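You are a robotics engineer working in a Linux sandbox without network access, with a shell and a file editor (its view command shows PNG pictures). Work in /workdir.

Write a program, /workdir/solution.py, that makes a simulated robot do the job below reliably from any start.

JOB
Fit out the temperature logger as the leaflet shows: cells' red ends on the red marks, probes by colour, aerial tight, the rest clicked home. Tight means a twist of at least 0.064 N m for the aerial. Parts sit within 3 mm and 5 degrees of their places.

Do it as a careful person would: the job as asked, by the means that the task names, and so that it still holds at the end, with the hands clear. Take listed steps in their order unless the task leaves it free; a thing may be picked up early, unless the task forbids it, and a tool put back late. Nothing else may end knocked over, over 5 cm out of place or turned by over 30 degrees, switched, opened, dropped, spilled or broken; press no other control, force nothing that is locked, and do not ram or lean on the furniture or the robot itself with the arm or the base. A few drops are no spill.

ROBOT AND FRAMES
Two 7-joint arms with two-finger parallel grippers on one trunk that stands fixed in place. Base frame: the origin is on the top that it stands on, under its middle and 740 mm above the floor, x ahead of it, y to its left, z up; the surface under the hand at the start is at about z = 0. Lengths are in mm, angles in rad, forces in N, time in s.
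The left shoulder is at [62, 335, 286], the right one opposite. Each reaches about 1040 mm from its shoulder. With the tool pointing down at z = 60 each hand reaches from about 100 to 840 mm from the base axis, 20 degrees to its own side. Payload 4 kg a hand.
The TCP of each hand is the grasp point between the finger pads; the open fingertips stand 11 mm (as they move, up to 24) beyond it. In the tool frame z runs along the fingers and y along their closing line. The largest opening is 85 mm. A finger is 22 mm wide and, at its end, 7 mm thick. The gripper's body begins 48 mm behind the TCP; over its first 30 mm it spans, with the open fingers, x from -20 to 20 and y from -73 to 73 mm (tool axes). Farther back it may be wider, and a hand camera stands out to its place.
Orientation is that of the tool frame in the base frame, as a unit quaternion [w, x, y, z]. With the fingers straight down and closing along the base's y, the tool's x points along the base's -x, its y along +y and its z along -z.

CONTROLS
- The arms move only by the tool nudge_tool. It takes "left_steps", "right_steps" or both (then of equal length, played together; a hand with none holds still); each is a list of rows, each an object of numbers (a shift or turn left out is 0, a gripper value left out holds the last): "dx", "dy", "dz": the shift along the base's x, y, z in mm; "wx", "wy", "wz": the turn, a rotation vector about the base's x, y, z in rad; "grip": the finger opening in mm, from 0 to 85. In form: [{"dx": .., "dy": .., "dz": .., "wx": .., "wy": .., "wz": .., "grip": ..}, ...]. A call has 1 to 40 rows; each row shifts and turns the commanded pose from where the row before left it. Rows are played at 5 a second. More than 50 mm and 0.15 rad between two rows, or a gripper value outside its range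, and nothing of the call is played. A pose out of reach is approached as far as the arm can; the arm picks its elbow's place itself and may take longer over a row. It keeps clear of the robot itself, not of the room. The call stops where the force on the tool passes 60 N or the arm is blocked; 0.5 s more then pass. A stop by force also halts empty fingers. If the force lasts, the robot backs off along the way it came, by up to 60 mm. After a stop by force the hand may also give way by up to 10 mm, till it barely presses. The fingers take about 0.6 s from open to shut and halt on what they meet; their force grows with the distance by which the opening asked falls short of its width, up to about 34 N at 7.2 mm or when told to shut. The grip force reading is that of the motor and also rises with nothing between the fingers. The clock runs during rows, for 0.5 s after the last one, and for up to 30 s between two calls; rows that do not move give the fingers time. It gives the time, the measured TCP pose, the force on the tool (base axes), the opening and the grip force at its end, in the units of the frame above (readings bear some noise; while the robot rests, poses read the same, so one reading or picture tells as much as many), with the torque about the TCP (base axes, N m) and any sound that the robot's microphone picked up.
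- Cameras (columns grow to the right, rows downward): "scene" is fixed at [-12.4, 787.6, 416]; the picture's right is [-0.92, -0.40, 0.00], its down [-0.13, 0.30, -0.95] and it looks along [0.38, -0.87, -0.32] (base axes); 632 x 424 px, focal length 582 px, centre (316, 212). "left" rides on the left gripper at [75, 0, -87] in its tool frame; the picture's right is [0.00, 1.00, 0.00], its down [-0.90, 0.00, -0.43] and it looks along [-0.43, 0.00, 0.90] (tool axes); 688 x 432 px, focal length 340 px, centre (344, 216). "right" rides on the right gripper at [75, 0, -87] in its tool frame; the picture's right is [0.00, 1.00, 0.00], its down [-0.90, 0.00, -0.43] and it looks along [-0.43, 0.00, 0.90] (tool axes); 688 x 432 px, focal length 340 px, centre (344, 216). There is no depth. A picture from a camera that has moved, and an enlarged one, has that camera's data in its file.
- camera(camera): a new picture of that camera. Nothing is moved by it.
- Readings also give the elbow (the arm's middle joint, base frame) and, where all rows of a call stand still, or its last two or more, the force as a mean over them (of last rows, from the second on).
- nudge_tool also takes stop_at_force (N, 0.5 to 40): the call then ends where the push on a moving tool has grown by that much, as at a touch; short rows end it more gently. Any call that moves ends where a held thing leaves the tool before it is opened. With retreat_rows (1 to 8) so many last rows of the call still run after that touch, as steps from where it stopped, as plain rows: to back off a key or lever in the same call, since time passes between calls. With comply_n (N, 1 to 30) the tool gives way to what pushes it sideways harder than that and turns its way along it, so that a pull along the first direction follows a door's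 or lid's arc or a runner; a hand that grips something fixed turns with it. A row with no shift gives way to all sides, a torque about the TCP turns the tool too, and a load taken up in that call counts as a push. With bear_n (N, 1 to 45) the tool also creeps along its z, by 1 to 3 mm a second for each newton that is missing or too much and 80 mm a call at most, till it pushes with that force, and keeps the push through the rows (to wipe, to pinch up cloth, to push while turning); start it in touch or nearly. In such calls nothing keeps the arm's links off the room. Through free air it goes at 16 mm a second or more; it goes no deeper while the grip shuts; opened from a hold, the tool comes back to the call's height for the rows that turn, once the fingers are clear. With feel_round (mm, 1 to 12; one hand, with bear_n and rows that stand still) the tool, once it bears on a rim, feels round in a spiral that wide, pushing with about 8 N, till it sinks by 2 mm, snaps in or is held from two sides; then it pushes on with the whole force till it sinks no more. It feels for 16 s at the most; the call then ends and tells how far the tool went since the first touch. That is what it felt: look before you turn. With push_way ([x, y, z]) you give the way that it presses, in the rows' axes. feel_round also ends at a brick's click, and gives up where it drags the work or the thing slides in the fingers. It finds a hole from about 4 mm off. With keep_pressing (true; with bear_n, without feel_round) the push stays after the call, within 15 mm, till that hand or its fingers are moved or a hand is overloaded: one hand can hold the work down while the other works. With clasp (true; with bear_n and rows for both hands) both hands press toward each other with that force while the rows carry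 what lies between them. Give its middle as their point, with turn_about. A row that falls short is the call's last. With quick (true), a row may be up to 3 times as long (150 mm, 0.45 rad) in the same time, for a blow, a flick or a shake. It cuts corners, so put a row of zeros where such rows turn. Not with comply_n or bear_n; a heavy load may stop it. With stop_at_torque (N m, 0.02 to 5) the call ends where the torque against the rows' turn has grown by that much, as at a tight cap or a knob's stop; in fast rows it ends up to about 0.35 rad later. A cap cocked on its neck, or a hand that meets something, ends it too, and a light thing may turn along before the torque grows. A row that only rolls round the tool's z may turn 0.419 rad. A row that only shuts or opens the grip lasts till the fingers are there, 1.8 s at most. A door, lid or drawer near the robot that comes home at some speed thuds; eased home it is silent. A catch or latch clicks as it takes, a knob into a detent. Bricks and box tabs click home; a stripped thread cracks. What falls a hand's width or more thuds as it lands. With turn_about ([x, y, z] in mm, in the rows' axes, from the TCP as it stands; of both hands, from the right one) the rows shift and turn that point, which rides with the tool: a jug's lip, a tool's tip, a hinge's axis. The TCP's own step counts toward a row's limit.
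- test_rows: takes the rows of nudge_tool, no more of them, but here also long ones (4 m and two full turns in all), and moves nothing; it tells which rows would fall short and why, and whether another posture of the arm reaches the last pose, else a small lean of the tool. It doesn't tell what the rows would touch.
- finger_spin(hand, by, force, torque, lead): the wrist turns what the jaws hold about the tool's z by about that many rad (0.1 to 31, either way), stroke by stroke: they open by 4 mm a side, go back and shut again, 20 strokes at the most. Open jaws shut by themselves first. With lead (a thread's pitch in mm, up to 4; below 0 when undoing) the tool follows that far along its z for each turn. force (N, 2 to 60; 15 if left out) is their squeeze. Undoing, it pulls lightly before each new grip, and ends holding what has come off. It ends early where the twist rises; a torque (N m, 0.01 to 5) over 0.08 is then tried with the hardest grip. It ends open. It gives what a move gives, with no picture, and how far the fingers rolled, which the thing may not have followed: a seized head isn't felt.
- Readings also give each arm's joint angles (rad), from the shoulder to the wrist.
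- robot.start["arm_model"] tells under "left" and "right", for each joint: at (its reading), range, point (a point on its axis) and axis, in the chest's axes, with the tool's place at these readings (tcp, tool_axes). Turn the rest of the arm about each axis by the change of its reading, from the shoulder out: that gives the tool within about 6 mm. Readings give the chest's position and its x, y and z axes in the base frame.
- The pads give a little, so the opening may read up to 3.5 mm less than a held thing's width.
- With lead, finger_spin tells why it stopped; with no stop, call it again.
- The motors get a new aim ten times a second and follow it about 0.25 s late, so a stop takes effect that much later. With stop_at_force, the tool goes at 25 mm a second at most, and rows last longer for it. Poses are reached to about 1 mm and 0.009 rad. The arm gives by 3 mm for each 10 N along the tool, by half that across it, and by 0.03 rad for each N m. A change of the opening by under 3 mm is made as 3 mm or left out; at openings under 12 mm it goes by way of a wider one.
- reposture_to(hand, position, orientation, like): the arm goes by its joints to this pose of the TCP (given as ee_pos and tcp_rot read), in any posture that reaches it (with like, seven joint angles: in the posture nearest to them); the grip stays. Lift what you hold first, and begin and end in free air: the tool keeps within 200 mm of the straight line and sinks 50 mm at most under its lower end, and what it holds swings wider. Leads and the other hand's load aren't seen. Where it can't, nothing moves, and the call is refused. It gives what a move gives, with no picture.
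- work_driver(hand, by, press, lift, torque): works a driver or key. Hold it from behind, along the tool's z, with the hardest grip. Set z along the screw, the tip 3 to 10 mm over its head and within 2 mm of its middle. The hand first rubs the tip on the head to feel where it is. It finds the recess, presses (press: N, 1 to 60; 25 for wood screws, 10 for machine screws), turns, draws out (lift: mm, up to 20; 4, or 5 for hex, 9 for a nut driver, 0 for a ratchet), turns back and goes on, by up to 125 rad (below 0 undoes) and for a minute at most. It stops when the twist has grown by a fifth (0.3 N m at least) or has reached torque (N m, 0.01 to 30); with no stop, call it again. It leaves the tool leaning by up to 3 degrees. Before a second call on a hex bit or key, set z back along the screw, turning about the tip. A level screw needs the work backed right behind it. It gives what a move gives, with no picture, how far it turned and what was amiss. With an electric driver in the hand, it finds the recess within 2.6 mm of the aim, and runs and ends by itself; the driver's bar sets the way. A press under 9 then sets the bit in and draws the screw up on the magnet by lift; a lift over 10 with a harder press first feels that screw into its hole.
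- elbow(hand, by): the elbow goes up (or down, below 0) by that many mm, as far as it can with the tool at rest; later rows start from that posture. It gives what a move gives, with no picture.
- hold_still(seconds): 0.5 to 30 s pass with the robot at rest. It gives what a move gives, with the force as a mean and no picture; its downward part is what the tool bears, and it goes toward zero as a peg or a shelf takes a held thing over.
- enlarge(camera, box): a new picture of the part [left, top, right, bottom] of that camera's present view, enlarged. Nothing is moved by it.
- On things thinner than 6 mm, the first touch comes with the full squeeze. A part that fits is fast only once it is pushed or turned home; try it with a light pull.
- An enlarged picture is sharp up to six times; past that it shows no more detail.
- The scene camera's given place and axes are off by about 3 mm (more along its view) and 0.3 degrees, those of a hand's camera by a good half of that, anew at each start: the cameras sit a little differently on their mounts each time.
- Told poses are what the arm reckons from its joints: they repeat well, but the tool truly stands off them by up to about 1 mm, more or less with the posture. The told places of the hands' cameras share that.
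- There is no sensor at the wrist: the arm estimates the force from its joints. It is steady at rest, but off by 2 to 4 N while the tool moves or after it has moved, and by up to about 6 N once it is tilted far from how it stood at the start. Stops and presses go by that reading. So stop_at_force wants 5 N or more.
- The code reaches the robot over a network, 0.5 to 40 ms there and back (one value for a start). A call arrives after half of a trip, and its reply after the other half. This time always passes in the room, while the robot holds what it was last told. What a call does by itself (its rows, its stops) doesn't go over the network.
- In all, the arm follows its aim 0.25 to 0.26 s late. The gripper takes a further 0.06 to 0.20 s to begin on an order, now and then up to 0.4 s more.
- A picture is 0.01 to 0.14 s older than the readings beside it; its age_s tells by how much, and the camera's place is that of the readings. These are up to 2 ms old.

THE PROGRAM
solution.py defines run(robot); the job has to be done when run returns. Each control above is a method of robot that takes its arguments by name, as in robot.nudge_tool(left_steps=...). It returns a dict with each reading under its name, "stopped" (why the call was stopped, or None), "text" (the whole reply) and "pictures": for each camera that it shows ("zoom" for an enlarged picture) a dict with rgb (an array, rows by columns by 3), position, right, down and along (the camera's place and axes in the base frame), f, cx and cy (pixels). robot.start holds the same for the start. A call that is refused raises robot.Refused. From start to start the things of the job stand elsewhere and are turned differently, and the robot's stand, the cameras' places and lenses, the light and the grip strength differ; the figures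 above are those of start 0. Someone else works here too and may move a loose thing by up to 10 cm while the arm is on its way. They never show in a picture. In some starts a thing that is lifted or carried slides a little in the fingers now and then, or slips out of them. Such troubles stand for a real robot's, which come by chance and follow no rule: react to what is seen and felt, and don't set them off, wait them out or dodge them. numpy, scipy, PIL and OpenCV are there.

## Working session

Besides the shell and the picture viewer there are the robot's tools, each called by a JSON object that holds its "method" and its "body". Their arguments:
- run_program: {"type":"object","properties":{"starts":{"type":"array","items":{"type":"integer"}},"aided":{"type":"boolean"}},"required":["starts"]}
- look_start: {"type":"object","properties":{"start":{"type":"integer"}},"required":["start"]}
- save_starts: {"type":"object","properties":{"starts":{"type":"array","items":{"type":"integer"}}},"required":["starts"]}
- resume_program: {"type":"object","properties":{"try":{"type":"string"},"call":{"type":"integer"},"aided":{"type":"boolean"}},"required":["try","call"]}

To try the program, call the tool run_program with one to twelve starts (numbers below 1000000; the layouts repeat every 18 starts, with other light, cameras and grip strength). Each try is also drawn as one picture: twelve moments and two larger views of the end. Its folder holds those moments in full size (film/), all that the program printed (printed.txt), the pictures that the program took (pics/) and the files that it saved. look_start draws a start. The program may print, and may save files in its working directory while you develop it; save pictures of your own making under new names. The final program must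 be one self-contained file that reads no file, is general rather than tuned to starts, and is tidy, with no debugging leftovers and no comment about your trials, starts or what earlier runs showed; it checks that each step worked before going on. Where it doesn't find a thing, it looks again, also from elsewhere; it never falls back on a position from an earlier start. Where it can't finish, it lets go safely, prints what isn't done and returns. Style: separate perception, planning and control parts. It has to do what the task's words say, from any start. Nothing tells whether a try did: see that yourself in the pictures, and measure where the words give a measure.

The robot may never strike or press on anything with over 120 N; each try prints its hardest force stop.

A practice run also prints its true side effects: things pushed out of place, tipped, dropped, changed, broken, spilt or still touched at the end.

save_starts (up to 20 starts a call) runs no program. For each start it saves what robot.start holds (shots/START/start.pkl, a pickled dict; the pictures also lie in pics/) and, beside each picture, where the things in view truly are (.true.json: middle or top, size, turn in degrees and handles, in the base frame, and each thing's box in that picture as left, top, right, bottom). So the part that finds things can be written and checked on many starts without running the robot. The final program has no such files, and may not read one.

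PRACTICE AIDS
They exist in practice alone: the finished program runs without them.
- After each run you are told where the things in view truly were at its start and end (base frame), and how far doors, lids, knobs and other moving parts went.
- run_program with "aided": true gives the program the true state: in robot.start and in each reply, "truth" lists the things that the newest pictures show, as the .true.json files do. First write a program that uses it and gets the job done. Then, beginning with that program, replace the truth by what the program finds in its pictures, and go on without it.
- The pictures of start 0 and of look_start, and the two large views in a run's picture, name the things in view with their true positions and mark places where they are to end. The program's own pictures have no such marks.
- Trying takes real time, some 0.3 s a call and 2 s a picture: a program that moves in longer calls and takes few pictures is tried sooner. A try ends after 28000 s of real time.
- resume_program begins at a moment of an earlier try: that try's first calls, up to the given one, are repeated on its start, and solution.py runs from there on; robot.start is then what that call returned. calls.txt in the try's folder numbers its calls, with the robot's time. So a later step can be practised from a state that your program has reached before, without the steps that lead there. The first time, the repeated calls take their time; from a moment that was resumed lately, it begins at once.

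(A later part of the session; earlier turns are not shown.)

{"method": "run_program", "body": {"starts": [96,97,98,99,100,101], "aided": true}}

```text
start 96: the program ran to its end; ended at 1565 s after 905 calls; force stops 0; side effects: none; picture: runs/024_start96/film.png
truly, at the start (base frame, mm): logger case middle [366.0, 88.0, 29.0], turned -72.0 degrees; lithium cell middle [323.0, 398.0, 23.0], turned -2.0 degrees; lithium cell middle [281.0, 319.0, 23.0], turned -65.0 degrees; battery cover middle [456.0, 417.0, 21.0], turned 124.0 degrees; display module middle [355.0, -110.0, 22.0], turned -114.0 degrees; memory stick middle [259.0, -106.0, 6.0], turned 159.0 degrees; aerial middle [349.0, -208.0, 53.0], turned -98.0 degrees; red probe middle [413.0, -147.0, 55.0], turned -98.0 degrees; yellow probe middle [402.0, -223.0, 55.0], turned -98.0 degrees; green probe middle [418.0, -110.0, 55.0], turned -98.0 degrees; purple probe middle [407.0, -185.0, 55.0], turned -98.0 degrees; logger leaflet middle [586.0, 80.0, 133.0], turned -90.0 degrees; probe board middle [352.0, -158.0, 13.0], turned -98.0 degrees; battery board middle [357.0, 362.0, 7.0], turned -92.0 degrees
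truly, at the end (base frame, mm): logger case middle [366.0, 88.0, 29.0], turned -72.0 degrees; battery cover middle [319.0, 73.0, 52.0], turned -73.0 degrees; display module middle [347.0, 139.0, 40.0], turned -72.0 degrees; memory stick middle [372.0, 59.0, 48.0], turned -72.0 degrees; aerial middle [431.0, 21.0, 82.0], turned -85.0 degrees; red probe middle [381.0, 181.0, 65.0], turned -106.0 degrees; yellow probe middle [392.0, 144.0, 65.0], turned -103.0 degrees; green probe middle [404.0, 108.0, 65.0], turned -93.0 degrees; purple probe middle [415.0, 72.0, 65.0], turned -97.0 degrees; battery board middle [356.0, 362.0, 7.0], turned -92.0 degrees
Setback: the cover slipped out of the fingers.
Setback: there is no room to take hold of the cover.
Setback: the cover is no longer where it was.
Setback: the cover is no longer where it was.
Setback: the display slipped out of the fingers.
Setback: the aerial slipped out of the fingers.
All parts are fitted.

start 97: the program ran to its end; ended at 1995 s after 1144 calls; force stops 1, the hardest at 60 N; side effects: none; picture: runs/024_start97/film.png
truly, at the start (base frame, mm): logger case middle [336.0, -35.0, 29.0], turned 58.0 degrees; lithium cell middle [342.0, 395.0, 13.0], turned -177.0 degrees; lithium cell middle [302.0, 180.0, 23.0], turned -90.0 degrees; battery cover middle [454.0, 272.0, 21.0], turned -75.0 degrees; display module middle [362.0, -310.0, 22.0], turned -110.0 degrees; memory stick middle [348.0, -229.0, 13.0], turned -155.0 degrees; aerial middle [365.0, -376.0, 53.0], turned -87.0 degrees; red probe middle [415.0, -304.0, 55.0], turned -87.0 degrees; yellow probe middle [419.0, -380.0, 55.0], turned -87.0 degrees; green probe middle [413.0, -266.0, 55.0], turned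 -87.0 degrees; purple probe middle [417.0, -342.0, 55.0], turned -87.0 degrees; logger leaflet middle [588.0, -46.0, 133.0], turned -89.0 degrees; battery board middle [364.0, 203.0, 7.0], turned -89.0 degrees; probe board middle [358.0, -326.0, 13.0], turned -87.0 degrees
truly, at the end (base frame, mm): logger case middle [336.0, -35.0, 29.0], turned 58.0 degrees; battery cover middle [378.0, -61.0, 52.0], turned -122.0 degrees; display module middle [310.0, -83.0, 40.0], turned 58.0 degrees; memory stick middle [354.0, -11.0, 48.0], turned -122.0 degrees; aerial middle [345.0, 59.0, 82.0], turned -94.0 degrees; red probe middle [255.0, -83.0, 65.0], turned -93.0 degrees; yellow probe middle [276.0, -52.0, 65.0], turned -77.0 degrees; green probe middle [296.0, -20.0, 65.0], turned 22.0 degrees; purple probe middle [316.0, 13.0, 65.0], turned 174.0 degrees; probe board middle [358.0, -326.0, 13.0], turned -87.0 degrees
Setback: the cover is no longer where it was.
Setback: the cover slipped out of the fingers.
Setback: the display slipped out of the fingers.
[463 801s] no way left True [460.4 509.5  62.9]r[ 101.1 -100.6   41.9] [-2.498, -0.806, -1.632, 2.105, -0.897, 1.171, -0.283] 
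Setback: the memory stick slipped out of the fingers.
Setback: the purple probe slipped out of the fingers.
Setback: the green probe slipped out of the fingers.
[989 1741s] no way left True [463.  505.3  54.9]r[ 93.  -93.5  49.7] [-2.777, -0.796, -2.128, 1.573, -0.714, 1.183, -0.773] 
All parts are fitted.

start 98: the program ran to its end; ended at 2024 s after 1422 calls; force stops 0; side effects: none; picture: runs/024_start98/film.png
truly, at the start (base frame, mm): logger case middle [338.0, 96.0, 29.0], turned -158.0 degrees; lithium cell middle [367.0, 357.0, 23.0], turned 69.0 degrees; lithium cell middle [261.0, 256.0, 13.0], turned 131.0 degrees; battery cover middle [451.0, 297.0, 23.0], turned 89.0 degrees; display module middle [278.0, -134.0, 22.0], turned -149.0 degrees; memory stick middle [395.0, -263.0, 6.0], turned 59.0 degrees; aerial middle [362.0, -205.0, 53.0], turned -90.0 degrees; red probe middle [416.0, -136.0, 55.0], turned -90.0 degrees; yellow probe middle [416.0, -212.0, 55.0], turned -90.0 degrees; green probe middle [416.0, -98.0, 55.0], turned -90.0 degrees; purple probe middle [416.0, -174.0, 55.0], turned -90.0 degrees; logger leaflet middle [613.0, 68.0, 133.0], turned -96.0 degrees; probe board middle [358.0, -155.0, 13.0], turned -90.0 degrees; battery board middle [370.0, 351.0, 7.0], turned -92.0 degrees
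truly, at the end (base frame, mm): logger case middle [338.0, 97.0, 29.0], turned -158.0 degrees; battery cover middle [319.0, 142.0, 52.0], turned -158.0 degrees; display module middle [388.0, 120.0, 40.0], turned -158.0 degrees; memory stick middle [309.0, 88.0, 48.0], turned 22.0 degrees; aerial middle [348.0, -131.0, 17.0], turned 177.0 degrees; red probe middle [416.0, -136.0, 55.0], turned -90.0 degrees; yellow probe middle [416.0, -212.0, 55.0], turned -90.0 degrees; green probe middle [416.0, -98.0, 55.0], turned -90.0 degrees; purple probe middle [416.0, -174.0, 55.0], turned -90.0 degrees; battery board middle [370.0, 351.0, 7.0], turned -92.0 degrees
Setback: the first cell slipped out of the fingers.
Setback: the cover slipped out of the fingers.
Setback: the memory stick slipped out of the fingers.
Setback: the aerial slipped out of the fingers.
Setback: the aerial is not to be seen.
Setback: the aerial is not to be seen.
[746 1119s] no way right True [396.2  -5.3 253. ]r[180.  -0.   0.] [2.922, -1.002, 1.667, 1.189, 1.007, 1.695, -0.977] 
Setback: the aerial is not to be seen.
Setback: the aerial is not to be seen.
Setback: the aerial is not to be seen.
Setback: the aerial is not to be seen.
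Setback: the aerial is not to be seen.
Setback: the aerial is not to be seen.
Setback: the aerial is not to be seen.
Setback: the aerial is not to be seen.
Setback: the aerial is not to be seen.
Not fitted: aerial, purple probe, green probe, yellow probe, red probe.

start 99: the program ran to its end; ended at 2272 s after 1260 calls; force stops 0; side effects: none; picture: runs/024_start99/film.png
truly, at the start (base frame, mm): logger case middle [299.0, 4.0, 29.0], turned 162.0 degrees; lithium cell middle [317.0, 276.0, 23.0], turned -5.0 degrees; lithium cell middle [267.0, 214.0, 23.0], turned -67.0 degrees; battery cover middle [392.0, 280.0, 26.0], turned -108.0 degrees; display module middle [255.0, -238.0, 17.0], turned -90.0 degrees; memory stick middle [452.0, -241.0, 6.0], turned -4.0 degrees; aerial middle [361.0, -319.0, 53.0], turned -89.0 degrees; red probe middle [413.0, -249.0, 55.0], turned -89.0 degrees; yellow probe middle [415.0, -325.0, 55.0], turned -89.0 degrees; green probe middle [412.0, -211.0, 55.0], turned -89.0 degrees; purple probe middle [414.0, -287.0, 55.0], turned -89.0 degrees; logger leaflet middle [587.0, 116.0, 133.0], turned -81.0 degrees; probe board middle [356.0, -269.0, 13.0], turned -89.0 degrees; battery board middle [349.0, 238.0, 7.0], turned -95.0 degrees
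truly, at the end (base frame, mm): logger case middle [299.0, 5.0, 29.0], turned 162.0 degrees; battery cover middle [315.0, 51.0, 52.0], turned -18.0 degrees; display module middle [353.0, -10.0, 40.0], turned 162.0 degrees; memory stick middle [272.0, 17.0, 48.0], turned 161.0 degrees; aerial middle [206.0, -9.0, 82.0], turned 46.0 degrees; red probe middle [366.0, -62.0, 65.0], turned 43.0 degrees; yellow probe middle [330.0, -50.0, 65.0], turned -82.0 degrees; green probe middle [294.0, -38.0, 65.0], turned -53.0 degrees; purple probe middle [258.0, -26.0, 65.0], turned -78.0 degrees
Setback: the second cell slipped out of the fingers.
Setback: the second cell slipped out of the fingers.
Setback: the cover slipped out of the fingers.
[471 822s] no way left True [220.  411.2  41.4]r[-89.9 -89.9 -53.2] [-1.689, -0.979, -2.628, 1.222, -0.485, 1.061, 2.253] 
Setback: reposture_to was refused: it found no way there; nothing moved.
Setback: the aerial slipped out of the fingers.
Setback: the red probe slipped out of the fingers.
Setback: something is in the way of the fingers at the red probe.
[1030 1860s] no way right True [ 325.8 -150.6   58.2]r[147.5 -67.8  70.3] [0.749, 1.04, -1.004, 2.288, 1.323, 1.63, 2.635] 
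[1031 1862s] short right None [ 302.8 -131.   293.7]r[147.5 -68.2  70.3] [ 303.7 -130.2  380. ]r[147.5 -67.7  70.2] [0.41, 0.752, -1.637, 2.063, 1.019, 2.049, 3.063] 
Setback: the right arm did not get where it was sent.
Setback: something is in the way of the fingers at the red probe.
Setback: something is in the way of the fingers at the red probe.
Setback: something is in the way of the fingers at the red probe.
Setback: something is in the way of the fingers at the red probe.
[1168 2123s] short right None [ 326.3 -150.8   64.1]r[147.3 -67.9  70.2] [ 326.  -150.7   58. ]r[147.3 -68.   70.2] [1.838, 0.878, 0.7, 2.379, 0.904, 0.354, -3.053] 
Setback: the right arm did not get where it was sent.
All parts are fitted.

start 100: the program ran to its end; ended at 900 s after 527 calls; force stops 0; side effects: none; picture: runs/024_start100/film.png
truly, at the start (base frame, mm): logger case middle [301.0, 90.0, 29.0], turned -79.0 degrees; lithium cell middle [392.0, 478.0, 13.0], turned -20.0 degrees; lithium cell middle [342.0, 271.0, 23.0], turned 12.0 degrees; battery cover middle [425.0, 382.0, 28.0], turned -103.0 degrees; display module middle [321.0, -151.0, 22.0], turned 146.0 degrees; memory stick middle [457.0, -183.0, 6.0], turned 11.0 degrees; aerial middle [364.0, -198.0, 53.0], turned -88.0 degrees; red probe middle [416.0, -127.0, 55.0], turned -88.0 degrees; yellow probe middle [418.0, -203.0, 55.0], turned -88.0 degrees; green probe middle [414.0, -89.0, 55.0], turned -88.0 degrees; purple probe middle [417.0, -165.0, 55.0], turned -88.0 degrees; probe board middle [358.0, -148.0, 13.0], turned -88.0 degrees; logger leaflet middle [582.0, 164.0, 133.0], turned -87.0 degrees; battery board middle [365.0, 350.0, 7.0], turned -89.0 degrees
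truly, at the end (base frame, mm): logger case middle [301.0, 89.0, 29.0], turned -79.0 degrees; lithium cell middle [248.0, 109.0, 49.0], turned -80.0 degrees; lithium cell middle [258.0, 52.0, 49.0], turned -79.0 degrees; battery cover middle [253.0, 80.0, 52.0], turned 101.0 degrees; display module middle [321.0, -151.0, 22.0], turned 146.0 degrees; memory stick middle [457.0, -183.0, 6.0], turned 11.0 degrees; aerial middle [364.0, -198.0, 53.0], turned -88.0 degrees; red probe middle [416.0, -127.0, 55.0], turned -88.0 degrees; yellow probe middle [418.0, -203.0, 55.0], turned -88.0 degrees; green probe middle [414.0, -89.0, 55.0], turned -88.0 degrees; purple probe middle [417.0, -165.0, 55.0], turned -88.0 degrees; battery board middle [365.0, 350.0, 7.0], turned -89.0 degrees
] [0.34, 0.082, 0.12, 1.539, -0.007, 1.524, -1.791] 
Setback: reposture_to was refused: it found no way there; nothing moved.
[413 716s] no way left False [ 297.  -186.7  557. ]r[-66.7 126.1  24.3] [-0.105, 0.005, 0.539, 1.618, -0.003, 1.518, -0.925] 
[415 720s] no way left False [ 297.  -186.7  557. ]r[-66.7 126.1  24.3] [0.216, 0.087, -0.017, 1.534, 0.007, 1.525, -1.806] 
Setback: reposture_to was refused: it found no way there; nothing moved.
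[429 742s] no way left False [ 297.  -186.7  557.1]r[-135.9  -72.   -49.5] [-0.229, 0.009, 0.415, 1.616, -0.005, 1.517, -0.925] 
[431 746s] no way left False [ 297.  -186.7  557.1]r[-135.9  -72.   -49.5] [0.243, 0.086, 0.012, 1.534, 0.003, 1.525, -1.805] 
Setback: reposture_to was refused: it found no way there; nothing moved.
[445 777s] no way left False [ 297.  -186.7  557. ]r[-136.   -71.9  -49.5] [-0.204, 0.009, 0.443, 1.62, -0.009, 1.515, -0.922] 
[447 781s] no way left False [ 297.  -186.7  557. ]r[-136.   -71.9  -49.5] [0.267, 0.082, 0.04, 1.538, -0.002, 1.52, -1.798] 
Setback: reposture_to was refused: it found no way there; nothing moved.
[461 802s] no way left False [ 296.9 -186.8  557. ]r[-66.8 126.1  24.3] [-0.176, 0.01, 0.466, 1.614, -0.002, 1.524, -0.929] 
[463 806s] no way left False [ 296.9 -186.8  557. ]r[-66.8 126.1  24.3] [0.288, 0.082, 0.065, 1.538, -0.003, 1.52, -1.794] 
Setback: reposture_to was refused: it found no way there; nothing moved.
[477 828s] no way left False [ 297.  -186.7  557. ]r[-66.8 126.1  24.3] [-0.154, 0.005, 0.489, 1.623, -0.003, 1.513, -0.929] 
[479 833s] no way left False [ 297.  -186.7  557. ]r[-66.8 126.1  24.3] [0.305, 0.08, 0.089, 1.539, -0.009, 1.522, -1.789] 
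Setback: reposture_to was refused: it found no way there; nothing moved.
[494 865s] no way left False [ 297.  -186.8  557. ]r[-136.   -71.9  -49.5] [-0.133, 0.002, 0.506, 1.625, -0.002, 1.513, -0.932] 
[496 869s] no way left False [ 297.  -186.8  557. ]r[-136.   -71.9  -49.5] [0.323, 0.082, 0.105, 1.538, -0.007, 1.522, -1.787] 
Setback: reposture_to was refused: it found no way there; nothing moved.
[510 892s] no way left False [ 296.9 -186.8  557.1]r[-66.7 126.1  24.3] [-0.122, 0.007, 0.524, 1.618, -0.007, 1.518, -0.929] 
[512 896s] no way left False [ 296.9 -186.8  557.1]r[-66.7 126.1  24.3] [0.335, 0.084, 0.117, 1.536, -0.009, 1.525, -1.789] 
Setback: reposture_to was refused: it found no way there; nothing moved.
Not fitted: display, memory stick, aerial, purple probe, green probe, yellow probe, red probe.

start 101: the program ran to its end; ended at 1546 s after 924 calls; force stops 0; side effects: none; picture: runs/024_start101/film.png
truly, at the start (base frame, mm): logger case middle [322.0, 122.0, 29.0], turned 141.0 degrees; lithium cell middle [336.0, 421.0, 23.0], turned 15.0 degrees; lithium cell middle [335.0, 312.0, 23.0], turned 179.0 degrees; battery cover middle [446.0, 367.0, 26.0], turned 166.0 degrees; display module middle [351.0, -102.0, 22.0], turned -70.0 degrees; memory stick middle [389.0, -55.0, 9.0], turned 13.0 degrees; aerial middle [351.0, -214.0, 53.0], turned -89.0 degrees; red probe middle [404.0, -144.0, 55.0], turned -89.0 degrees; yellow probe middle [406.0, -220.0, 55.0], turned -89.0 degrees; green probe middle [403.0, -106.0, 55.0], turned -89.0 degrees; purple probe middle [405.0, -182.0, 55.0], turned -89.0 degrees; logger leaflet middle [607.0, 67.0, 133.0], turned -94.0 degrees; probe board middle [347.0, -164.0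, 13.0], turned -89.0 degrees; battery board middle [370.0, 346.0, 7.0], turned -91.0 degrees
truly, at the end (base frame, mm): logger case middle [322.0, 121.0, 29.0], turned 141.0 degrees; battery cover middle [353.0, 160.0, 52.0], turned 141.0 degrees; display module middle [367.0, 89.0, 40.0], turned 141.0 degrees; memory stick middle [301.0, 143.0, 48.0], turned -39.0 degrees; aerial middle [231.0, 142.0, 82.0], turned -111.0 degrees; red probe middle [361.0, 36.0, 65.0], turned -166.0 degrees; yellow probe middle [331.0, 60.0, 65.0], turned 14.0 degrees; green probe middle [302.0, 84.0, 65.0], turned -70.0 degrees; purple probe middle [273.0, 108.0, 65.0], turned -98.0 degrees; battery board middle [370.0, 346.0, 7.0], turned -91.0 degrees
Setback: the cover slipped out of the fingers.
Setback: the memory stick slipped out of the fingers.
Setback: the purple probe slipped out of the fingers.
Setback: the yellow probe slipped out of the fingers.
[767 1316s] short left stopped in row 4 (left hand): the held thing left the tool; the commanded pose is now the measured one [331.1  60.5 119.6]r[169.8 -59.5   0.2] [331.7  59.8 169.6]r[169.7 -59.9  
Setback: the left arm did not get where it was sent.
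All parts are fitted.
```

```bash
cd /workdir; dev/sum.sh 024 | cut -c1-1500; for s in 96 97 98 99 100 101; do echo == $s; grep -E "DROP|LIES| drag " runs/024_start$s/log.txt | awk '!/LIES/ || NR%1==0' | cut -c1-110 | awk '/LIES/{c++; if(c%2==1) next} {print}'; done
```

```text
100 208:Setback: the cover slipped out of the fingers.; 331:no way left False ; 333:no way left False ; 334:Setback: reposture_to was refused: it found no way there; nothing move; 348:no way left False ; 350:no way left False ; 351:Setback: reposture_to was refused: it found no way there; nothing move; 364:no way left False ; 366:no way left False ; 367:Setback: reposture_to was refused: it found no way there; nothing move; 380:no way left False ; 382:no way left False ; 383:Setback: reposture_to was refused: it found no way there; nothing move; 397:no way left False ; 399:no way left False ; 400:Setback: reposture_to was refused: it found no way there; nothing move; 413:no way left False ; 415:no way left False ; 416:Setback: reposture_to was refused: it found no way there; nothing move; 429:no way left False ; 431:no way left False ; 432:Setback: reposture_to was refused: it found no way there; nothing move; 445:no way left False ; 447:no way left False ; 448:Setback: reposture_to was refused: it found no way there; nothing move; 461:no way left False ; 463:no way left False ; 464:Setback: reposture_to was refused: it found no way there; nothing move; 477:no way left False ; 479:no way left False ; 480:Setback: reposture_to was refused: it found no way there; nothing move; 494:no way left False ; 496:no way left False ; 497:Setback: reposture_to was refused: it found no way there; nothing move; 510:no way left False ; 512:no way left False ; 513:Setback: reposture_to was re
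101 201:Setback: the cover slipped out of the fingers.; 219:NOMOVE; 219:drag; 358:Setback: the memory stick slipped out of the fingers.; 378:memory stick(34,56) cost4.14; spin-10.70/3.73; spinT8.55/6.53; 521:reply nudge_tool thud None {} ; 524:Setback: the purple probe slipped out of the fingers.; 544:purple probe(56,34) cost3.41; 574:purple probe(56,34) touch10.1; 576:felt[0.7, -0.2, -0.5] clicks1; 657:reply nudge_tool thud None {} ; 660:Setback: the yellow probe slipped out of the fingers.; 738:yellow probe(56,34) touch14.3; 740:felt[-0.1, 0.9, 5.4] clicks0; 742:yellow probe(56,34) noclick5.1; 744:felt[-2.0, -0.9, 4.4] clicks0; 766:pressed yellow probe [ 1.9 -1.9 -1.7] ; 767:short left stopped; 767:Setback: the left arm did not get where it was sent.; 777:miss track yellow probe 0.19; 777:miss find yellow probe 0.18; 848:yellow probe(56,34) touch13.2; 850:felt[0.8, -1.2, -0.8] clicks1; 900:red probe(11,11) touch10.8; 902:felt[-0.3, -0.2, 1.1] clicks1
96 192:Setback: the cover slipped out of the fingers.; 213:NOMOVE; 213:Setback: there is no room to take hold of the cover.; 255:miss track cover 0.11; 255:Setback: the cover is no longer where it was.; 268:miss track cover 0.18; 301:miss track cover 0.02; 301:Setback: the cover is no longer where it was.; 376:Setback: the display slipped out of the fingers.; 584:Setback: the aerial slipped out of the fingers.; 603:NOMOVE; 603:drag; 626:miss find aerial 0.29; spin-17.98/1.54; spinT0.75/2.04; 787:green probe(0,0) touch11.8; 789:felt[0.1, -0.1, 0.2] clicks1
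97 189:miss track cover 0.01; 189:Setback: the cover is no longer where it was.; 210:reply nudge_tool thud None {} ; 213:Setback: the cover slipped out of the fingers.; 222:miss find cover 0.26; 330:Setback: the display slipped out of the fingers.; 348:miss track memory stick 0.16; 348:NOMOVE; 348:drag; 371:NOMOVE; 371:drag; 391:NOMOVE; 391:drag; 415:NOMOVE; 415:drag; 432:display(34,56) cost3.3; 463:no way left True [; 591:Setback: the memory stick slipped out of the fingers.; 663:memory stick(56,34) touch9.8; 665:felt[-1.3, 0.7, 0.4] clicks1; 709:aerial(0,0) touch10.2; 711:felt[-1.3, 0.4, 7.0] clicks0; spin-17.98/3.29; spinT1.29/3.99; 747:reply nudge_tool thud None {} ; 750:Setback: the purple probe slipped out of the fingers.; 759:miss find purple probe 0.19; 768:miss find purple probe None None None False <3v>  #113None; 799:NOMOVE; 799:drag; 821:purple probe(0,0) cost5.49; 879:purple probe(56,34) touch13.1; 881:felt[-0.6, -1.4, 0.7] clicks1; 915:reply nudge_tool thud None {} ; 918:Setback: the green probe slipped out of the fingers.; 936:NOMOVE; 936:drag; 959:green probe(19,11) cost3.72; 989:no way left True [; 1117:red probe(0,0) touch9.6; 1119:felt[-2.3, 0.4, 4.7] clicks0
98 102:Setback: the first cell slipped out of the fingers.; 230:Setback: the cover slipped out of the fingers.; 239:miss track display 0.33; 239:miss find display 0.32; 239:miss find display 0.26; 345:cover(0,0) SLID; 427:memory stick(45,45) cost3.39; 448:Setback: the memory stick slipped out of the fingers.; 457:miss find memory stick 0.06; 466:miss find memory stick None None None False <3v>  #77None; 523:memory stick(56,34) cost3.05; 549:memory stick(56,34) touch9.0; 551:felt[-0.2, 0.1, 0.3] clicks1; 587:Setback: the aerial slipped out of the fingers.; 596:miss find aerial 0.42; 614:miss find aerial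 0.44; 632:miss find aerial 0.26; 663:miss find aerial 0.39; 663:Setback: the aerial is not to be seen.; 681:miss find aerial 0.51; 699:miss find aerial 0.41; 717:miss find aerial 0.27; 737:miss find aerial 0.19; 737:Setback: the aerial is not to be seen.; 746:no way right True ; 760:miss find aerial 0.43; 769:miss find aerial 0.36; 787:miss find aerial 0.29; 807:miss find aerial 0.31; 807:Setback: the aerial is not to be seen.; 828:miss find aerial 0.51; 837:miss find aerial 0.19; 856:miss find aerial 0.22; 876:miss find aerial 0.30; 876:Setback: the aerial is not to be seen.; 896:miss find aerial 0.46; 914:miss find aerial 0.35; 932:miss find aerial 0.25; 952:miss find aerial 0.30; 952:Setback: the aerial is not to be seen.; 972:miss find aerial 0.47; 982:miss find aerial 0.21; 1000:miss find aerial 0.28; 1020:miss find aerial 0.33; 1020:Setback: the aerial is not to be seen.;
99 153:Setback: the second cell slipped out of the fingers.; 162:miss find second cell None None None False <3v>  #36None; 171:miss find second cell None None None False <3v>  #39None; 194:miss track display 0.33; 218:reply nudge_tool thud None {} ; 221:Setback: the second cell slipped out of the fingers.; 230:miss find second cell None None None False <3v>  #55None; 239:miss find second cell None None None False <3v>  #58None; 268:NOMOVE; 268:drag; 364:Setback: the cover slipped out of the fingers.; 382:cover(22,23) cost3.8; 471:no way left True [; 472:Setback: reposture_to was refused: it found no way there; nothing move; 680:Setback: the aerial slipped out of the fingers.; 689:miss find aerial 0.44; 707:NOMOVE; 707:drag; 729:aerial(47,56) cost5.9; spin-16.23/2.95; spinT2.88/5.35; 877:green probe(0,0) touch10.3; 879:felt[0.1, 0.2, 0.2] clicks1; 962:Setback: the red probe slipped out of the fingers.;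 980:NOMOVE; 980:drag; 997:red probe(47,45) cost4.02; 1014:Setback: something is in the way of the fingers at the red probe.; 1024:red probe(47,45) cost4.03; 1030:no way right True ; 1031:short right None [; 1031:Setback: the right arm did not get where it was sent.; 1041:red probe(47,45) cost3.97; 1064:Setback: something is in the way of the fingers at the red probe.; 1073:red probe(47,45) cost4.03; 1091:Setback: something is in the way of the fingers at the red probe.; 1101:red probe(47,45) cost3.7; 1118:Setback: something is in the way of the fingers at the red probe.; 1129:re
== 96
[188 310s] DROP cover across 22 28 [458.4 416.7 120.7] [-140.2 -344.8   -0.3] 
[192 321s] LIES cover [([405.0, 140.0, 52.0], 180)] [318.2, 71.1, 120.2] [319.9, -519.2, 378.6] 
[372 683s] DROP display across 13 22 [ 364.7 -115.7  132.9] [-17.5 254.4   0.5] 
[376 692s] LIES display [([406.0, 113.0, 48.0], 180)] [345.8, 138.2, 133.0] [320.8, -519.9, 379.6] 
[580 997s] DROP aerial across 11 20 [ 349.  -208.2  117.2] [ 81.8 228.4  -0.8] 
[584 1006s] LIES aerial [([399.0, -66.0, 43.0], 0)] [319.6, 519.7, 380.8] [430.2, 19.5, 115.9] 
[603 1026s] drag aerial right [398.2 -66.6 109.6]r[  0. 180.   0.] [-6.4 29.3  0. ] 
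== 97
[209 328s] DROP cover across 9 26 [508.4 256.1 141.4] [-130.  -316.4   -0.3] 
[213 338s] LIES cover [([467.0, 128.0, 22.0], 18)] [379.0, -60.6, 140.6] [320.5, -520.5, 380.7] 
[326 514s] DROP display across 11 28 [ 363.2 -310.4  131.2] [-52.5 227.4  -0.1] 
[330 525s] LIES display [([302.0, -211.0, 12.0], 180)] [320.6, 519.7, 380.4] [312.1, -84.3, 130.6] 
[348 543s] drag display right [ 303.  -210.8   48.3]r[  0. 180.   0.] [28.8  8.3  0. ] 
[371 585s] drag display right [ 330.  -204.1   48.6]r[  0. 180.   0.] [-8.2 28.8  0. ] 
[391 628s] drag display right [ 322.4 -184.5   48.6]r[  0. 180.   0.] [-25.5  15.8   0. ] 
[415 683s] drag display right [ 297.9 -169.    49.5]r[173.9 -46.6   0. ] [-15.8 -25.5   0. ] 
[746 1364s] DROP purple probe across 3 28 [ 417.8 -342.4  172.4] [-101.6  354.3    0.1] 
[750 1375s] LIES purple probe [([393.0, -243.0, 18.0], 90)] [320.6, 518.7, 380.9] [316.1, 12.5, 172.3] 
[799 1428s] drag purple probe right [ 384.7 -250.5   52.5]r[153.9 -41.2 -16.2] [-1.3 30.   0. ] 
[914 1617s] DROP green probe across 8 22 [ 413.5 -266.8  141.7] [-116.4  247.6    0.1] 
[918 1627s] LIES green probe [([485.0, -129.0, 8.0], 90)] [320.0, 519.8, 380.2] [297.3, -19.6, 141.5] 
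[936 1650s] drag green probe right [ 483.4 -144.9   41.3]r[  0. 180.   0.] [ -4.2 -29.7   0. ] 
== 98
[226 345s] DROP cover across 7 13 [453.8 295.9 118.3] [-133.9 -154.8   -0.5] 
[230 353s] LIES cover [([323.0, 223.0, 16.0], 180)] [319.8, 141.4, 117.7] [319.7, -518.7, 379.0] 
[444 700s] DROP memory stick across 3 26 [ 409.8 -272.1  157.9] [-92.9 340.   -0.6] 
[448 711s] LIES memory stick [([323.0, -294.0, 6.0], 90)] [319.4, 520.0, 379.9] [316.4, 68.2, 156.8] 
[583 903s] DROP aerial across 0 20 [ 362.8 -205.4  115.4] [-86.8 231.3   0.2] 
[587 912s] LIES aerial [([348.0, -131.0, 17.0], 94)] [320.2, 520.3, 380.0] [276.8, 25.0, 115.1] 
== 99
[217 391s] DROP second cell across 7 38 [ 98.4 -30.4 172.7] [329.6 470.4  -0.5] 
[221 403s] LIES second cell [([288.0, 60.0, 49.0], 1), ([93.0, 74.0, 25.0], 90)] [426.1, 442.0, 171.9] [319.7,
[268 463s] drag second cell right [93.8 74.6 73.4]r[  0. 180.   0.] [-17.7  24.2   0. ] 
[360 631s] DROP cover across 8 15 [392.6 281.9 119.4] [ -77.4 -231.1    0. ] 
[364 639s] LIES cover [([341.0, 107.0, 16.0], 0)] [315.8, 50.0, 120.0] [318.4, -520.6, 380.7] 
[676 1199s] DROP aerial across 7 26 [ 360.9 -320.2  117.8] [-154.8  311.    -0.1] 
[680 1210s] LIES aerial [([284.0, -164.0, 13.0], 102)] [320.4, 518.7, 379.4] [206.4, -8.5, 117.1] 
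[707 1240s] drag aerial right [ 298.5 -199.1   56.5]r[  0. 180.   0.] [-11.   27.9   0. ] 
[958 1724s] DROP red probe across 6 16 [ 413.5 -249.1  110.5] [-47.  187.3   0.1] 
[962 1732s] LIES red probe [([335.0, -140.0, 8.0], 90)] [319.3, 519.7, 380.9] [365.8, -61.8, 110.7] 
[980 1751s] drag red probe right [ 347.  -151.5   41.6]r[  0. 180.   0.] [-21.8  20.6   0. ] 
== 100
[204 330s] DROP cover across 9 26 [425.6 380.3 119.3] [-171.9 -299.2   -0.4] 
[208 341s] LIES cover [([383.0, 233.0, 28.0], 90)] [253.3, 81.0, 118.2] [320.0, -519.8, 379.8] 
== 101
[197 319s] DROP cover across 1 18 [448.2 366.6 119.6] [ -94.7 -207.5   -0.2] 
[201 327s] LIES cover [([427.0, 328.0, 26.0], 0)] [353.3, 159.8, 119.2] [320.2, -518.7, 378.7] 
[219 345s] drag cover left [428.4 326.8  65.3]r[  46.6 -173.9   -0. ] [-28.5   9.2   0. ] 
[354 545s] DROP memory stick across 11 45 [389.2 -54.2  65.5] [-193.1   50.3   -0.7] 
[358 558s] LIES memory stick [([329.0, -49.0, 10.0], 90)] [320.0, 520.2, 380.3] [209.3, -5.0, 64.9] 
[520 921s] DROP purple probe across 13 24 [ 405.  -182.2  170.9] [-131.9  289.5   -0.3] 
[524 932s] LIES purple probe [([220.0, -16.0, 8.0], 90)] [319.0, 520.0, 378.2] [272.9, 108.7, 170.3] 
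[656 1132s] DROP yellow probe across 8 22 [ 405.4 -220.4  153.1] [-73.5 280.2   0.7] 
[660 1142s] LIES yellow probe [([379.0, -42.0, 8.0], 98)] [319.4, 518.8, 381.2] [332.0, 59.8, 154.0] 
```

```bash
cd /workdir && grep -E "^\[(3[1-3][0-9])" runs/024_start100/log.txt | cut -c1-230 | head -20; echo; grep -E "^\[(9[89][0-9]|10[0-2][0-9])" runs/024_start99/log.txt | cut -c1-200 | head -30; sed -n 1005,1015p runs/024_start99/trace.txt | cut -c1-250; echo; grep -n "60 N\|force" runs/024_start97/trace.txt | grep -v stop_at_force | cut -c1-260 | head
```

```text
[320 548s] track case [302.1  89.9  28.4] tilt0 0.70 True <3v> ERR[3.1 1.3] #51
[320 548s] track cover [253.9  81.1  52.3] tilt0 0.57 True <3v> ERR[0.9 1.1 0.3] #52
[320 548s] misfit cover 0.18 0.06 0.00 True 
[329 556s] find display [ 321.7 -150.2   21.6] tilt29 0.61 True <3v> ERR[ 0.7  0.8 -0.4] #53
[329 556s] track aerial [ 365.5 -197.6   54.1] tilt0 0.69 True <2v> ERR[1.5 0.4 1.1] #54
[329 556s] misfit display 295.46 -18.78 2.38 False 
[329 556s] move display left w54 cost 2.11 (0.49,0.32) lean 40,11 gaps 66,66 to [289.1 143.4  36.4] 
[331 566s] parked right [65.0, -337.0, 707.0] [0.115, 0.0, 0.764, 1.623, -0.002, 1.518, -0.922] 
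[331 566s] no way left False [ 296.9 -186.7  557. ]r[-66.8 126.1  24.3] [0.257, -0.007, 0.906, 1.63, 0.0, 1.513, -0.922] 
[331] [331 566s] no way left False [ 296.9 -186.7  557. ]r[-66.8 126.1  24.3] [0.257, -0.007, 0.906, 1.63, 0.0, 1.513, -0.922] 
[333 570s] no way left False [ 296.9 -186.7  557. ]r[-66.8 126.1  24.3] [0.279, 0.084, 0.054, 1.538, 0.0, 1.522, -1.801] 
[333] [333 570s] no way left False [ 296.9 -186.7  557. ]r[-66.8 126.1  24.3] [0.279, 0.084, 0.054, 1.538, 0.0, 1.522, -1.801] 
[334] Setback: reposture_to was refused: it found no way there; nothing moved.
[336 575s] parked left [64.8, 337.0, 707.1] [-0.166, 0.009, 0.482, 1.616, -0.007, 1.52, -0.923] 

[980 1751s] find red probe [ 335.3 -140.4   10.2] tilt90 0.57 True <3v> ERR[ 0.3 -0.4  2.2] #160
[980 1751s] misfit red probe 84.63 -56.51 1.57 False 
[980 1751s] move red probe None 
[980 1751s] drag red probe right [ 347.  -151.5   41.6]r[  0. 180.   0.] [-21.8  20.6   0. ] 
[997 1785s] find red probe [ 335.4 -141.2    9.6] tilt90 0.56 True <3v> ERR[ 0.4 -0.2  1.6] #161
[997 1785s] misfit red probe 85.29 -57.10 1.57 False 
[997 1785s] move red probe right w15.8 cost 4.02 (0.74,1.21) lean 47,45 gaps 27.8,27.8 to [366.5 -61.8  37.3] 
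[1002 1807s] track red probe [ 334.2 -140.6    9.6] tilt90 0.54 True <1v> ERR[-0.8  0.4  1.6] #162
[1014] Setback: something is in the way of the fingers at the red probe.
[1024 1841s] find red probe [ 335.7 -141.1    9.5] tilt90 0.55 True <3v> ERR[ 0.7 -0.1  1.5] #163
[1024 1841s] misfit red probe 85.15 -57.13 1.57 False 
[1024 1841s] move red probe right w15.8 cost 4.03 (0.75,1.21) lean 47,45 gaps 27.8,27.8 to [366.5 -61.8  37.3] 
[1029 1860s] track red probe [ 334.1 -140.6    9.5] tilt90 0.53 True <1v> ERR[-0.9  0.4  1.5] #164
1005 1817.2 nudge_tool right 40 [ 17.7 -16.1   0.1]   -> [319.9, -145.8, 122.7] F [2.1, 1.0, 2.1] T [-0.08, 0.62, -0.12] gap 28.3  
1006 1820.2 nudge_tool right 11 [ 4.  -3.7 -0. ]   -> [324.3, -149.4, 123.0] F [1.4, -1.0, 1.1] T [0.0, 0.43, 0.02] gap 28.3  
1007 1821.6 nudge_tool right 6 [  1.5  -1.2 -64.8]   -> [325.1, -151.2, 62.1] F [2.0, -0.6, 3.2] T [-0.03, 0.63, 0.06] gap 28.3  
1008 1822.3 nudge_tool right 3 [ 0.7  0.6 -3.9]   -> [325.4, -151.2, 60.7] F [3.4, 0.1, 3.8] T [-0.07, 0.81, -0.04] gap 28.3  
1009 1823.5 nudge_tool right 3 [ 0.4  0.6 -2.5]   -> [325.5, -151.2, 60.7] F [3.3, 0.0, 3.8] T [-0.07, 0.8, -0.04] gap 28.3  
1010 1824.6 nudge_tool right 3 [ 0.3  0.6 -2.5]   -> [325.5, -151.2, 60.7] F [3.3, 0.2, 3.6] T [-0.08, 0.79, -0.06] gap 28.3  
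1011 1825.7 nudge_tool right 3 [ 0.3  0.6 -2.5]   -> [325.5, -151.2, 60.7] F [3.5, 0.1, 3.8] T [-0.07, 0.82, -0.05] gap 28.3  
1012 1826.8 nudge_tool right 3 [ 0.3  0.6 -2.5]   -> [325.5, -151.2, 60.7] F [3.6, -0.1, 3.7] T [-0.05, 0.83, -0.05] gap 28.3  
1013 1830.2 nudge_tool right 14 [  5.3   5.9 -29.5]  {'stop_at_force': 7.0} -> [325.5, -151.2, 60.7] F [3.4, 0.2, 3.6] T [-0.08, 0.8, -0.06] gap 28.3  
1014 1831.3 nudge_tool right 3 [ 0.3  0.6 -2.5]   -> [325.5, -151.2, 60.7] F [3.4, 0.2, 3.8] T [-0.08, 0.82, -0.08] gap 28.3  
1015 1831.3 test_rows right 19 [  8.6 -86.3  82.7]  

714:714 1297.2 finger_spin right    {'by': 31, 'force': 20, 'torque': 0.12, 'lead': 1.0} -> [343.9, 59.1, 83.8] F [-0.3, 2.9, 2.4] T [-0.45, -0.06, 0.06] gap 22.8  
716:716 1324.3 finger_spin right    {'by': 31, 'force': 20, 'torque': 0.12, 'lead': 1.0} -> [344.1, 58.8, 84.5] F [0.3, 1.7, 1.7] T [-0.07, 0.26, 0.06] gap 23.2  the twist at the wrist rose to the torque asked for
```

```bash
cd /workdir && sed -n 981,990p runs/024_start99/trace.txt | cut -c1-250; echo; sed -n 349,362p runs/024_start97/trace.txt | cut -c1-250; grep -E "^\[(3[3-9][0-9]|4[0-3][0-9])" runs/024_start97/log.txt | grep -v "track\|parked" | cut -c1-200; grep -E "stopped|blocked|passed" runs/024_start97/calls.txt | head -5;  awk '{for(i=1;i<=NF;i++) if($i=="F"){s=$(i+1)$(i+2)$(i+3); gsub(/[\[\]]/,"",s); split(s,a,","); if(a[1]*a[1]+a[2]*a[2]+a[3]*a[3]>1300) print}}' runs/024_start97/trace.txt | cut -c1-260; grep -E "reply" runs/024_start97/log.txt | grep -v "snap\|thud" | cut -c1-260
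```

```text
981 1751.3 test_rows right 7 [-72.  -60.3 -88.9]  
982 1762.0 nudge_tool right 7 [-72.  -60.3 -68.3] [0.0]  -> [347.0, -151.9, 77.2] F [2.5, -0.1, -1.0] T [0.08, 0.62, -0.06] gap 0.0  
983 1763.4 nudge_tool right 4 [  0.    0.4 -20.6]   -> [347.3, -151.5, 56.7] F [1.8, -0.5, 1.6] T [0.12, 0.34, -0.1] gap 0.0  
984 1765.7 nudge_tool right 9 [ -0.3  -0.  -18.1]  {'stop_at_force': 5} -> [347.6, -151.3, 39.3] F [3.0, -0.7, 4.0] T [0.12, 0.48, -0.01] gap 0.0  
985 1766.9 nudge_tool right 3 [ 0.   0.  -1.2]   -> [347.7, -151.1, 39.3] F [2.6, -1.7, 7.4] T [0.13, 0.51, -0.01] gap 0.0  
986 1768.8 nudge_tool right 7 [-21.8  20.6   0. ]  {'stop_at_force': 15} -> [325.5, -130.7, 37.2] F [2.2, -2.3, 1.1] T [0.42, 0.37, -0.12] gap 0.0  
987 1770.3 nudge_tool right 5 [ 0.  0. 15.]   -> [325.9, -131.2, 52.1] F [2.1, -1.1, -1.6] T [0.24, 0.44, -0.14] gap 0.0  
988 1770.3 test_rows right 20 [71.8 60.1 91.9]  
989 1772.3 nudge_tool right 6 [ 0.   0.  83.6]   -> [325.3, -131.2, 135.9] F [2.5, -0.5, 0.8] T [0.02, 0.51, -0.11] gap 0.0  
990 1780.7 nudge_tool right 39 [72.4 60.1  8.1] [85.0]  -> [396.9, -71.8, 143.9] F [1.8, -0.3, -1.5] T [0.06, 0.32, 0.03] gap 85.2  

349 543.2 test_rows right 20 [-97.6 -32.1 -90.5]  
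350 562.6 nudge_tool right 39 [-97.6 -32.1 -66.3] [0.0]  -> [304.6, -211.5, 89.5] F [-0.2, 0.8, 2.3] T [-0.11, -0.1, 0.09] gap 0.0  
351 564.0 nudge_tool right 4 [ -1.6   0.7 -26.2]   -> [303.2, -211.5, 63.0] F [-1.3, 1.9, 2.2] T [-0.25, -0.09, 0.11] gap 0.0  
352 565.1 nudge_tool right 3 [-0.2  0.7  0.3]   -> [302.7, -210.3, 63.1] F [-1.5, 1.1, 2.7] T [-0.31, -0.25, -0.04] gap 0.0  
353 566.2 nudge_tool right 3 [ 0.3 -0.5  0.2]   -> [303.2, -211.3, 63.0] F [-1.4, 0.8, 2.4] T [0.0, 0.01, 0.04] gap 0.0  
354 567.3 nudge_tool right 3 [-0.2  0.5  0.3]   -> [303.1, -210.4, 64.1] F [0.5, 0.1, 2.1] T [-0.04, 0.21, 0.04] gap 0.0  
355 568.4 nudge_tool right 3 [-0.1 -0.4 -0.8]   -> [302.9, -211.3, 62.5] F [0.1, 1.2, 2.1] T [-0.13, 0.12, -0.02] gap 0.0  
356 569.5 nudge_tool right 3 [0.1 0.5 0.8]   -> [303.1, -210.4, 64.2] F [1.6, 1.6, 2.2] T [-0.27, 0.18, 0.04] gap 0.0  
357 571.8 nudge_tool right 9 [ -0.1  -0.4 -18.9]  {'stop_at_force': 5} -> [303.3, -210.3, 48.0] F [-0.4, 2.7, 3.5] T [-0.44, 0.01, -0.03] gap 0.0  stopped in row 8 (right hand): the force on the tool changed by as much as was asked; the 
358 572.9 nudge_tool right 3 [-0.3 -0.5 -2.7]  {'stop_at_force': 5} -> [303.3, -210.4, 48.0] F [0.1, 2.1, 2.9] T [-0.37, 0.03, 0.1] gap 0.0  stopped in row 3 (right hand): the force on the tool changed by as much as was asked; the 
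359 574.0 nudge_tool right 3 [ 0.   0.  -1.5]   -> [303.3, -210.3, 48.0] F [-0.3, 2.1, 5.8] T [-0.4, 0.0, 0.08] gap 0.0  
360 575.9 nudge_tool right 7 [28.8  8.3  0. ]  {'stop_at_force': 15} -> [331.7, -202.2, 47.8] F [-2.6, 0.3, 6.4] T [-0.18, -0.17, 0.05] gap 0.0  
361 577.4 nudge_tool right 5 [ 0.  0. 15.]   -> [331.9, -202.2, 61.2] F [-1.4, 0.4, 2.6] T [-0.08, -0.14, -0.04] gap 0.0  
362 577.4 test_rows right 6 [49.9 78.2 70.7]  
[330 525s] LIES display [([302.0, -211.0, 12.0], 180)] [320.6, 519.7, 380.4] [312.1, -84.3, 130.6] 
[330] Setback: the display slipped out of the fingers.
[339 533s] find display [ 322.1 -229.7   34.8] tilt80 0.46 True <3v> ERR[ 20.1 -18.7  22.8] #64
[348 543s] find display [ 302.9 -211.    12.5] tilt180 0.46 True <3v> ERR[0.9 0.  0.5] #65
[348 543s] find memory stick [ 357.7 -233.2   14.4] tilt110 0.59 True <3v> ERR[ 0.7 -0.2  1.4] #67
[348 543s] misfit display 128.17 -28.30 3.14 False 
[348 543s] move display None 
[348 543s] drag display right [ 303.  -210.8   48.3]r[  0. 180.   0.] [28.8  8.3  0. ] 
[371 585s] find display [ 330.1 -203.9   12.8] tilt180 0.52 True <3v> ERR[ 1.1 -0.9  0.8] #68
[371 585s] misfit display 122.39 -28.02 3.14 False 
[371 585s] move display None 
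[371 585s] drag display right [ 330.  -204.1   48.6]r[  0. 180.   0.] [-8.2 28.8  0. ] 
[391 628s] find display [ 322.5 -184.3   12.8] tilt180 0.52 True <3v> ERR[ 0.5 -0.3  0.8] #70
[391 628s] misfit display 101.93 -28.00 3.14 False 
[391 628s] move display None 
[391 628s] drag display right [ 322.4 -184.5   48.6]r[  0. 180.   0.] [-25.5  15.8   0. ] 
[415 683s] find display [ 297.8 -169.2   13.7] tilt180 0.47 True <3v> ERR[ 0.8 -0.2  1.7] #72
[415 683s] misfit display 87.13 -27.12 3.14 False 
[415 683s] move display None 
[415 683s] drag display right [ 297.9 -169.    49.5]r[173.9 -46.6   0. ] [-15.8 -25.5   0. ] 
[432 729s] find display [ 282.6 -194.4   12.4] tilt180 0.53 True <3v> ERR[-14.4 -25.4   0.4] #73
[432 729s] misfit display 114.86 -28.40 3.14 False 
[432 729s] move display left w54 cost 3.30 (0.26,0.58) lean 34,56 gaps 66,66 to [460. 456.  17.] 
[591 1032s] reply nudge_tool None stopped in row 33 (left hand): the held thing left the tool; the commanded pose is now the measured one {} 
[710 1230s] reply nudge_tool None stopped in row 3 (right hand): it sank and bears again, or is held from two sides; the commanded pose is now the measured one {'the right tool went since the first touch': [-1.4, 0.1, 0.0]} 
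[716 1324s] reply finger_spin None the twist at the wrist rose to the torque asked for {'fingers rolled': 1.292, 'strokes': 2} 
[1118 1958s] reply nudge_tool None stopped in row 3 (right hand): it sank and bears again, or is held from two sides; the commanded pose is now the measured one {'the right tool went since the first touch': [-2.0, 0.8, -2.2]} 
```

```bash
cd /workdir && grep -h -o "stopped in row [0-9]* (.* hand): .*" runs/024_start97/trace.txt | sed 's/row [0-9]*//' | sort | uniq -c; grep -n "limit\|passed\|too high\|over" runs/024_start97/trace.txt | cut -c1-250 | head; for s in 96 97 99 101; do grep -A3 " drag " runs/024_start$s/log.txt | grep -E " drag | find " | cut -c1-140; done
```

```text
      2 stopped in  (left hand): it sank and bears again, or is held from two sides; the comm
      4 stopped in  (left hand): the force on the tool changed by as much as was asked; the 
     20 stopped in  (left hand): the force on the tool changed by as much as was asked; the c
      1 stopped in  (left hand): the held thing left the tool; the commanded pose is now the
      2 stopped in  (right hand): it sank and bears again, or is held from two sides; the com
     15 stopped in  (right hand): the force on the tool changed by as much as was asked; the 
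      1 stopped in  (right hand): the force on the tool passed its limit at 60 N (the reading
945:945 1666.4 nudge_tool right 6 [ -4.2 -29.7   0. ]  {'stop_at_force': 15} -> [480.3, -163.0, 38.4] F [-0.4, 1.0, 1.6] T [-0.31, -0.02, -0.09] gap 0.0  stopped in row 5 (right hand): the force on the tool passed its limit at 60 N (the reading
[603 1026s] drag aerial right [398.2 -66.6 109.6]r[  0. 180.   0.] [-6.4 29.3  0. ] 
[626 1061s] find aerial [411.1 -39.2   0.8] tilt90 0.29 False <3v> ERR[ 16.1 -11.2 -31.2] #99
[348 543s] drag display right [ 303.  -210.8   48.3]r[  0. 180.   0.] [28.8  8.3  0. ] 
[371 585s] find display [ 330.1 -203.9   12.8] tilt180 0.52 True <3v> ERR[ 1.1 -0.9  0.8] #68
[371 585s] drag display right [ 330.  -204.1   48.6]r[  0. 180.   0.] [-8.2 28.8  0. ] 
[391 628s] find display [ 322.5 -184.3   12.8] tilt180 0.52 True <3v> ERR[ 0.5 -0.3  0.8] #70
[391 628s] drag display right [ 322.4 -184.5   48.6]r[  0. 180.   0.] [-25.5  15.8   0. ] 
[415 683s] find display [ 297.8 -169.2   13.7] tilt180 0.47 True <3v> ERR[ 0.8 -0.2  1.7] #72
[415 683s] drag display right [ 297.9 -169.    49.5]r[173.9 -46.6   0. ] [-15.8 -25.5   0. ] 
[432 729s] find display [ 282.6 -194.4   12.4] tilt180 0.53 True <3v> ERR[-14.4 -25.4   0.4] #73
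[799 1428s] drag purple probe right [ 384.7 -250.5   52.5]r[153.9 -41.2 -16.2] [-1.3 30.   0. ] 
[821 1458s] find purple probe [ 391.5 -243.    19.9] tilt90 0.51 True <3v> ERR[ 0.5 -0.   1.9] #122
[936 1650s] drag green probe right [ 483.4 -144.9   41.3]r[  0. 180.   0.] [ -4.2 -29.7   0. ] 
[959 1684s] find green probe [ 485.5 -128.8   10. ] tilt90 0.54 True <3v> ERR[0.5 0.2 2. ] #137
[268 463s] drag second cell right [93.8 74.6 73.4]r[  0. 180.   0.] [-17.7  24.2   0. ] 
[300 530s] find second cell [72.8 92.9 14.6] tilt90 0.60 True <3v> ERR[ 1.8 -0.1  1.6] #71
[707 1240s] drag aerial right [ 298.5 -199.1   56.5]r[  0. 180.   0.] [-11.   27.9   0. ] 
[729 1274s] find aerial [ 284.2 -164.1   15.6] tilt103 0.58 True <3v> ERR[ 0.2 -0.1  2.6] #122
[980 1751s] drag red probe right [ 347.  -151.5   41.6]r[  0. 180.   0.] [-21.8  20.6   0. ] 
[997 1785s] find red probe [ 335.4 -141.2    9.6] tilt90 0.56 True <3v> ERR[ 0.4 -0.2  1.6] #161
[219 345s] drag cover left [428.4 326.8  65.3]r[  46.6 -173.9   -0. ] [-28.5   9.2   0. ] 
[240 385s] find cover [408.4 333.5  27. ] tilt0 0.72 True <3v> ERR[ 0.4 -0.5  1. ] #44
```

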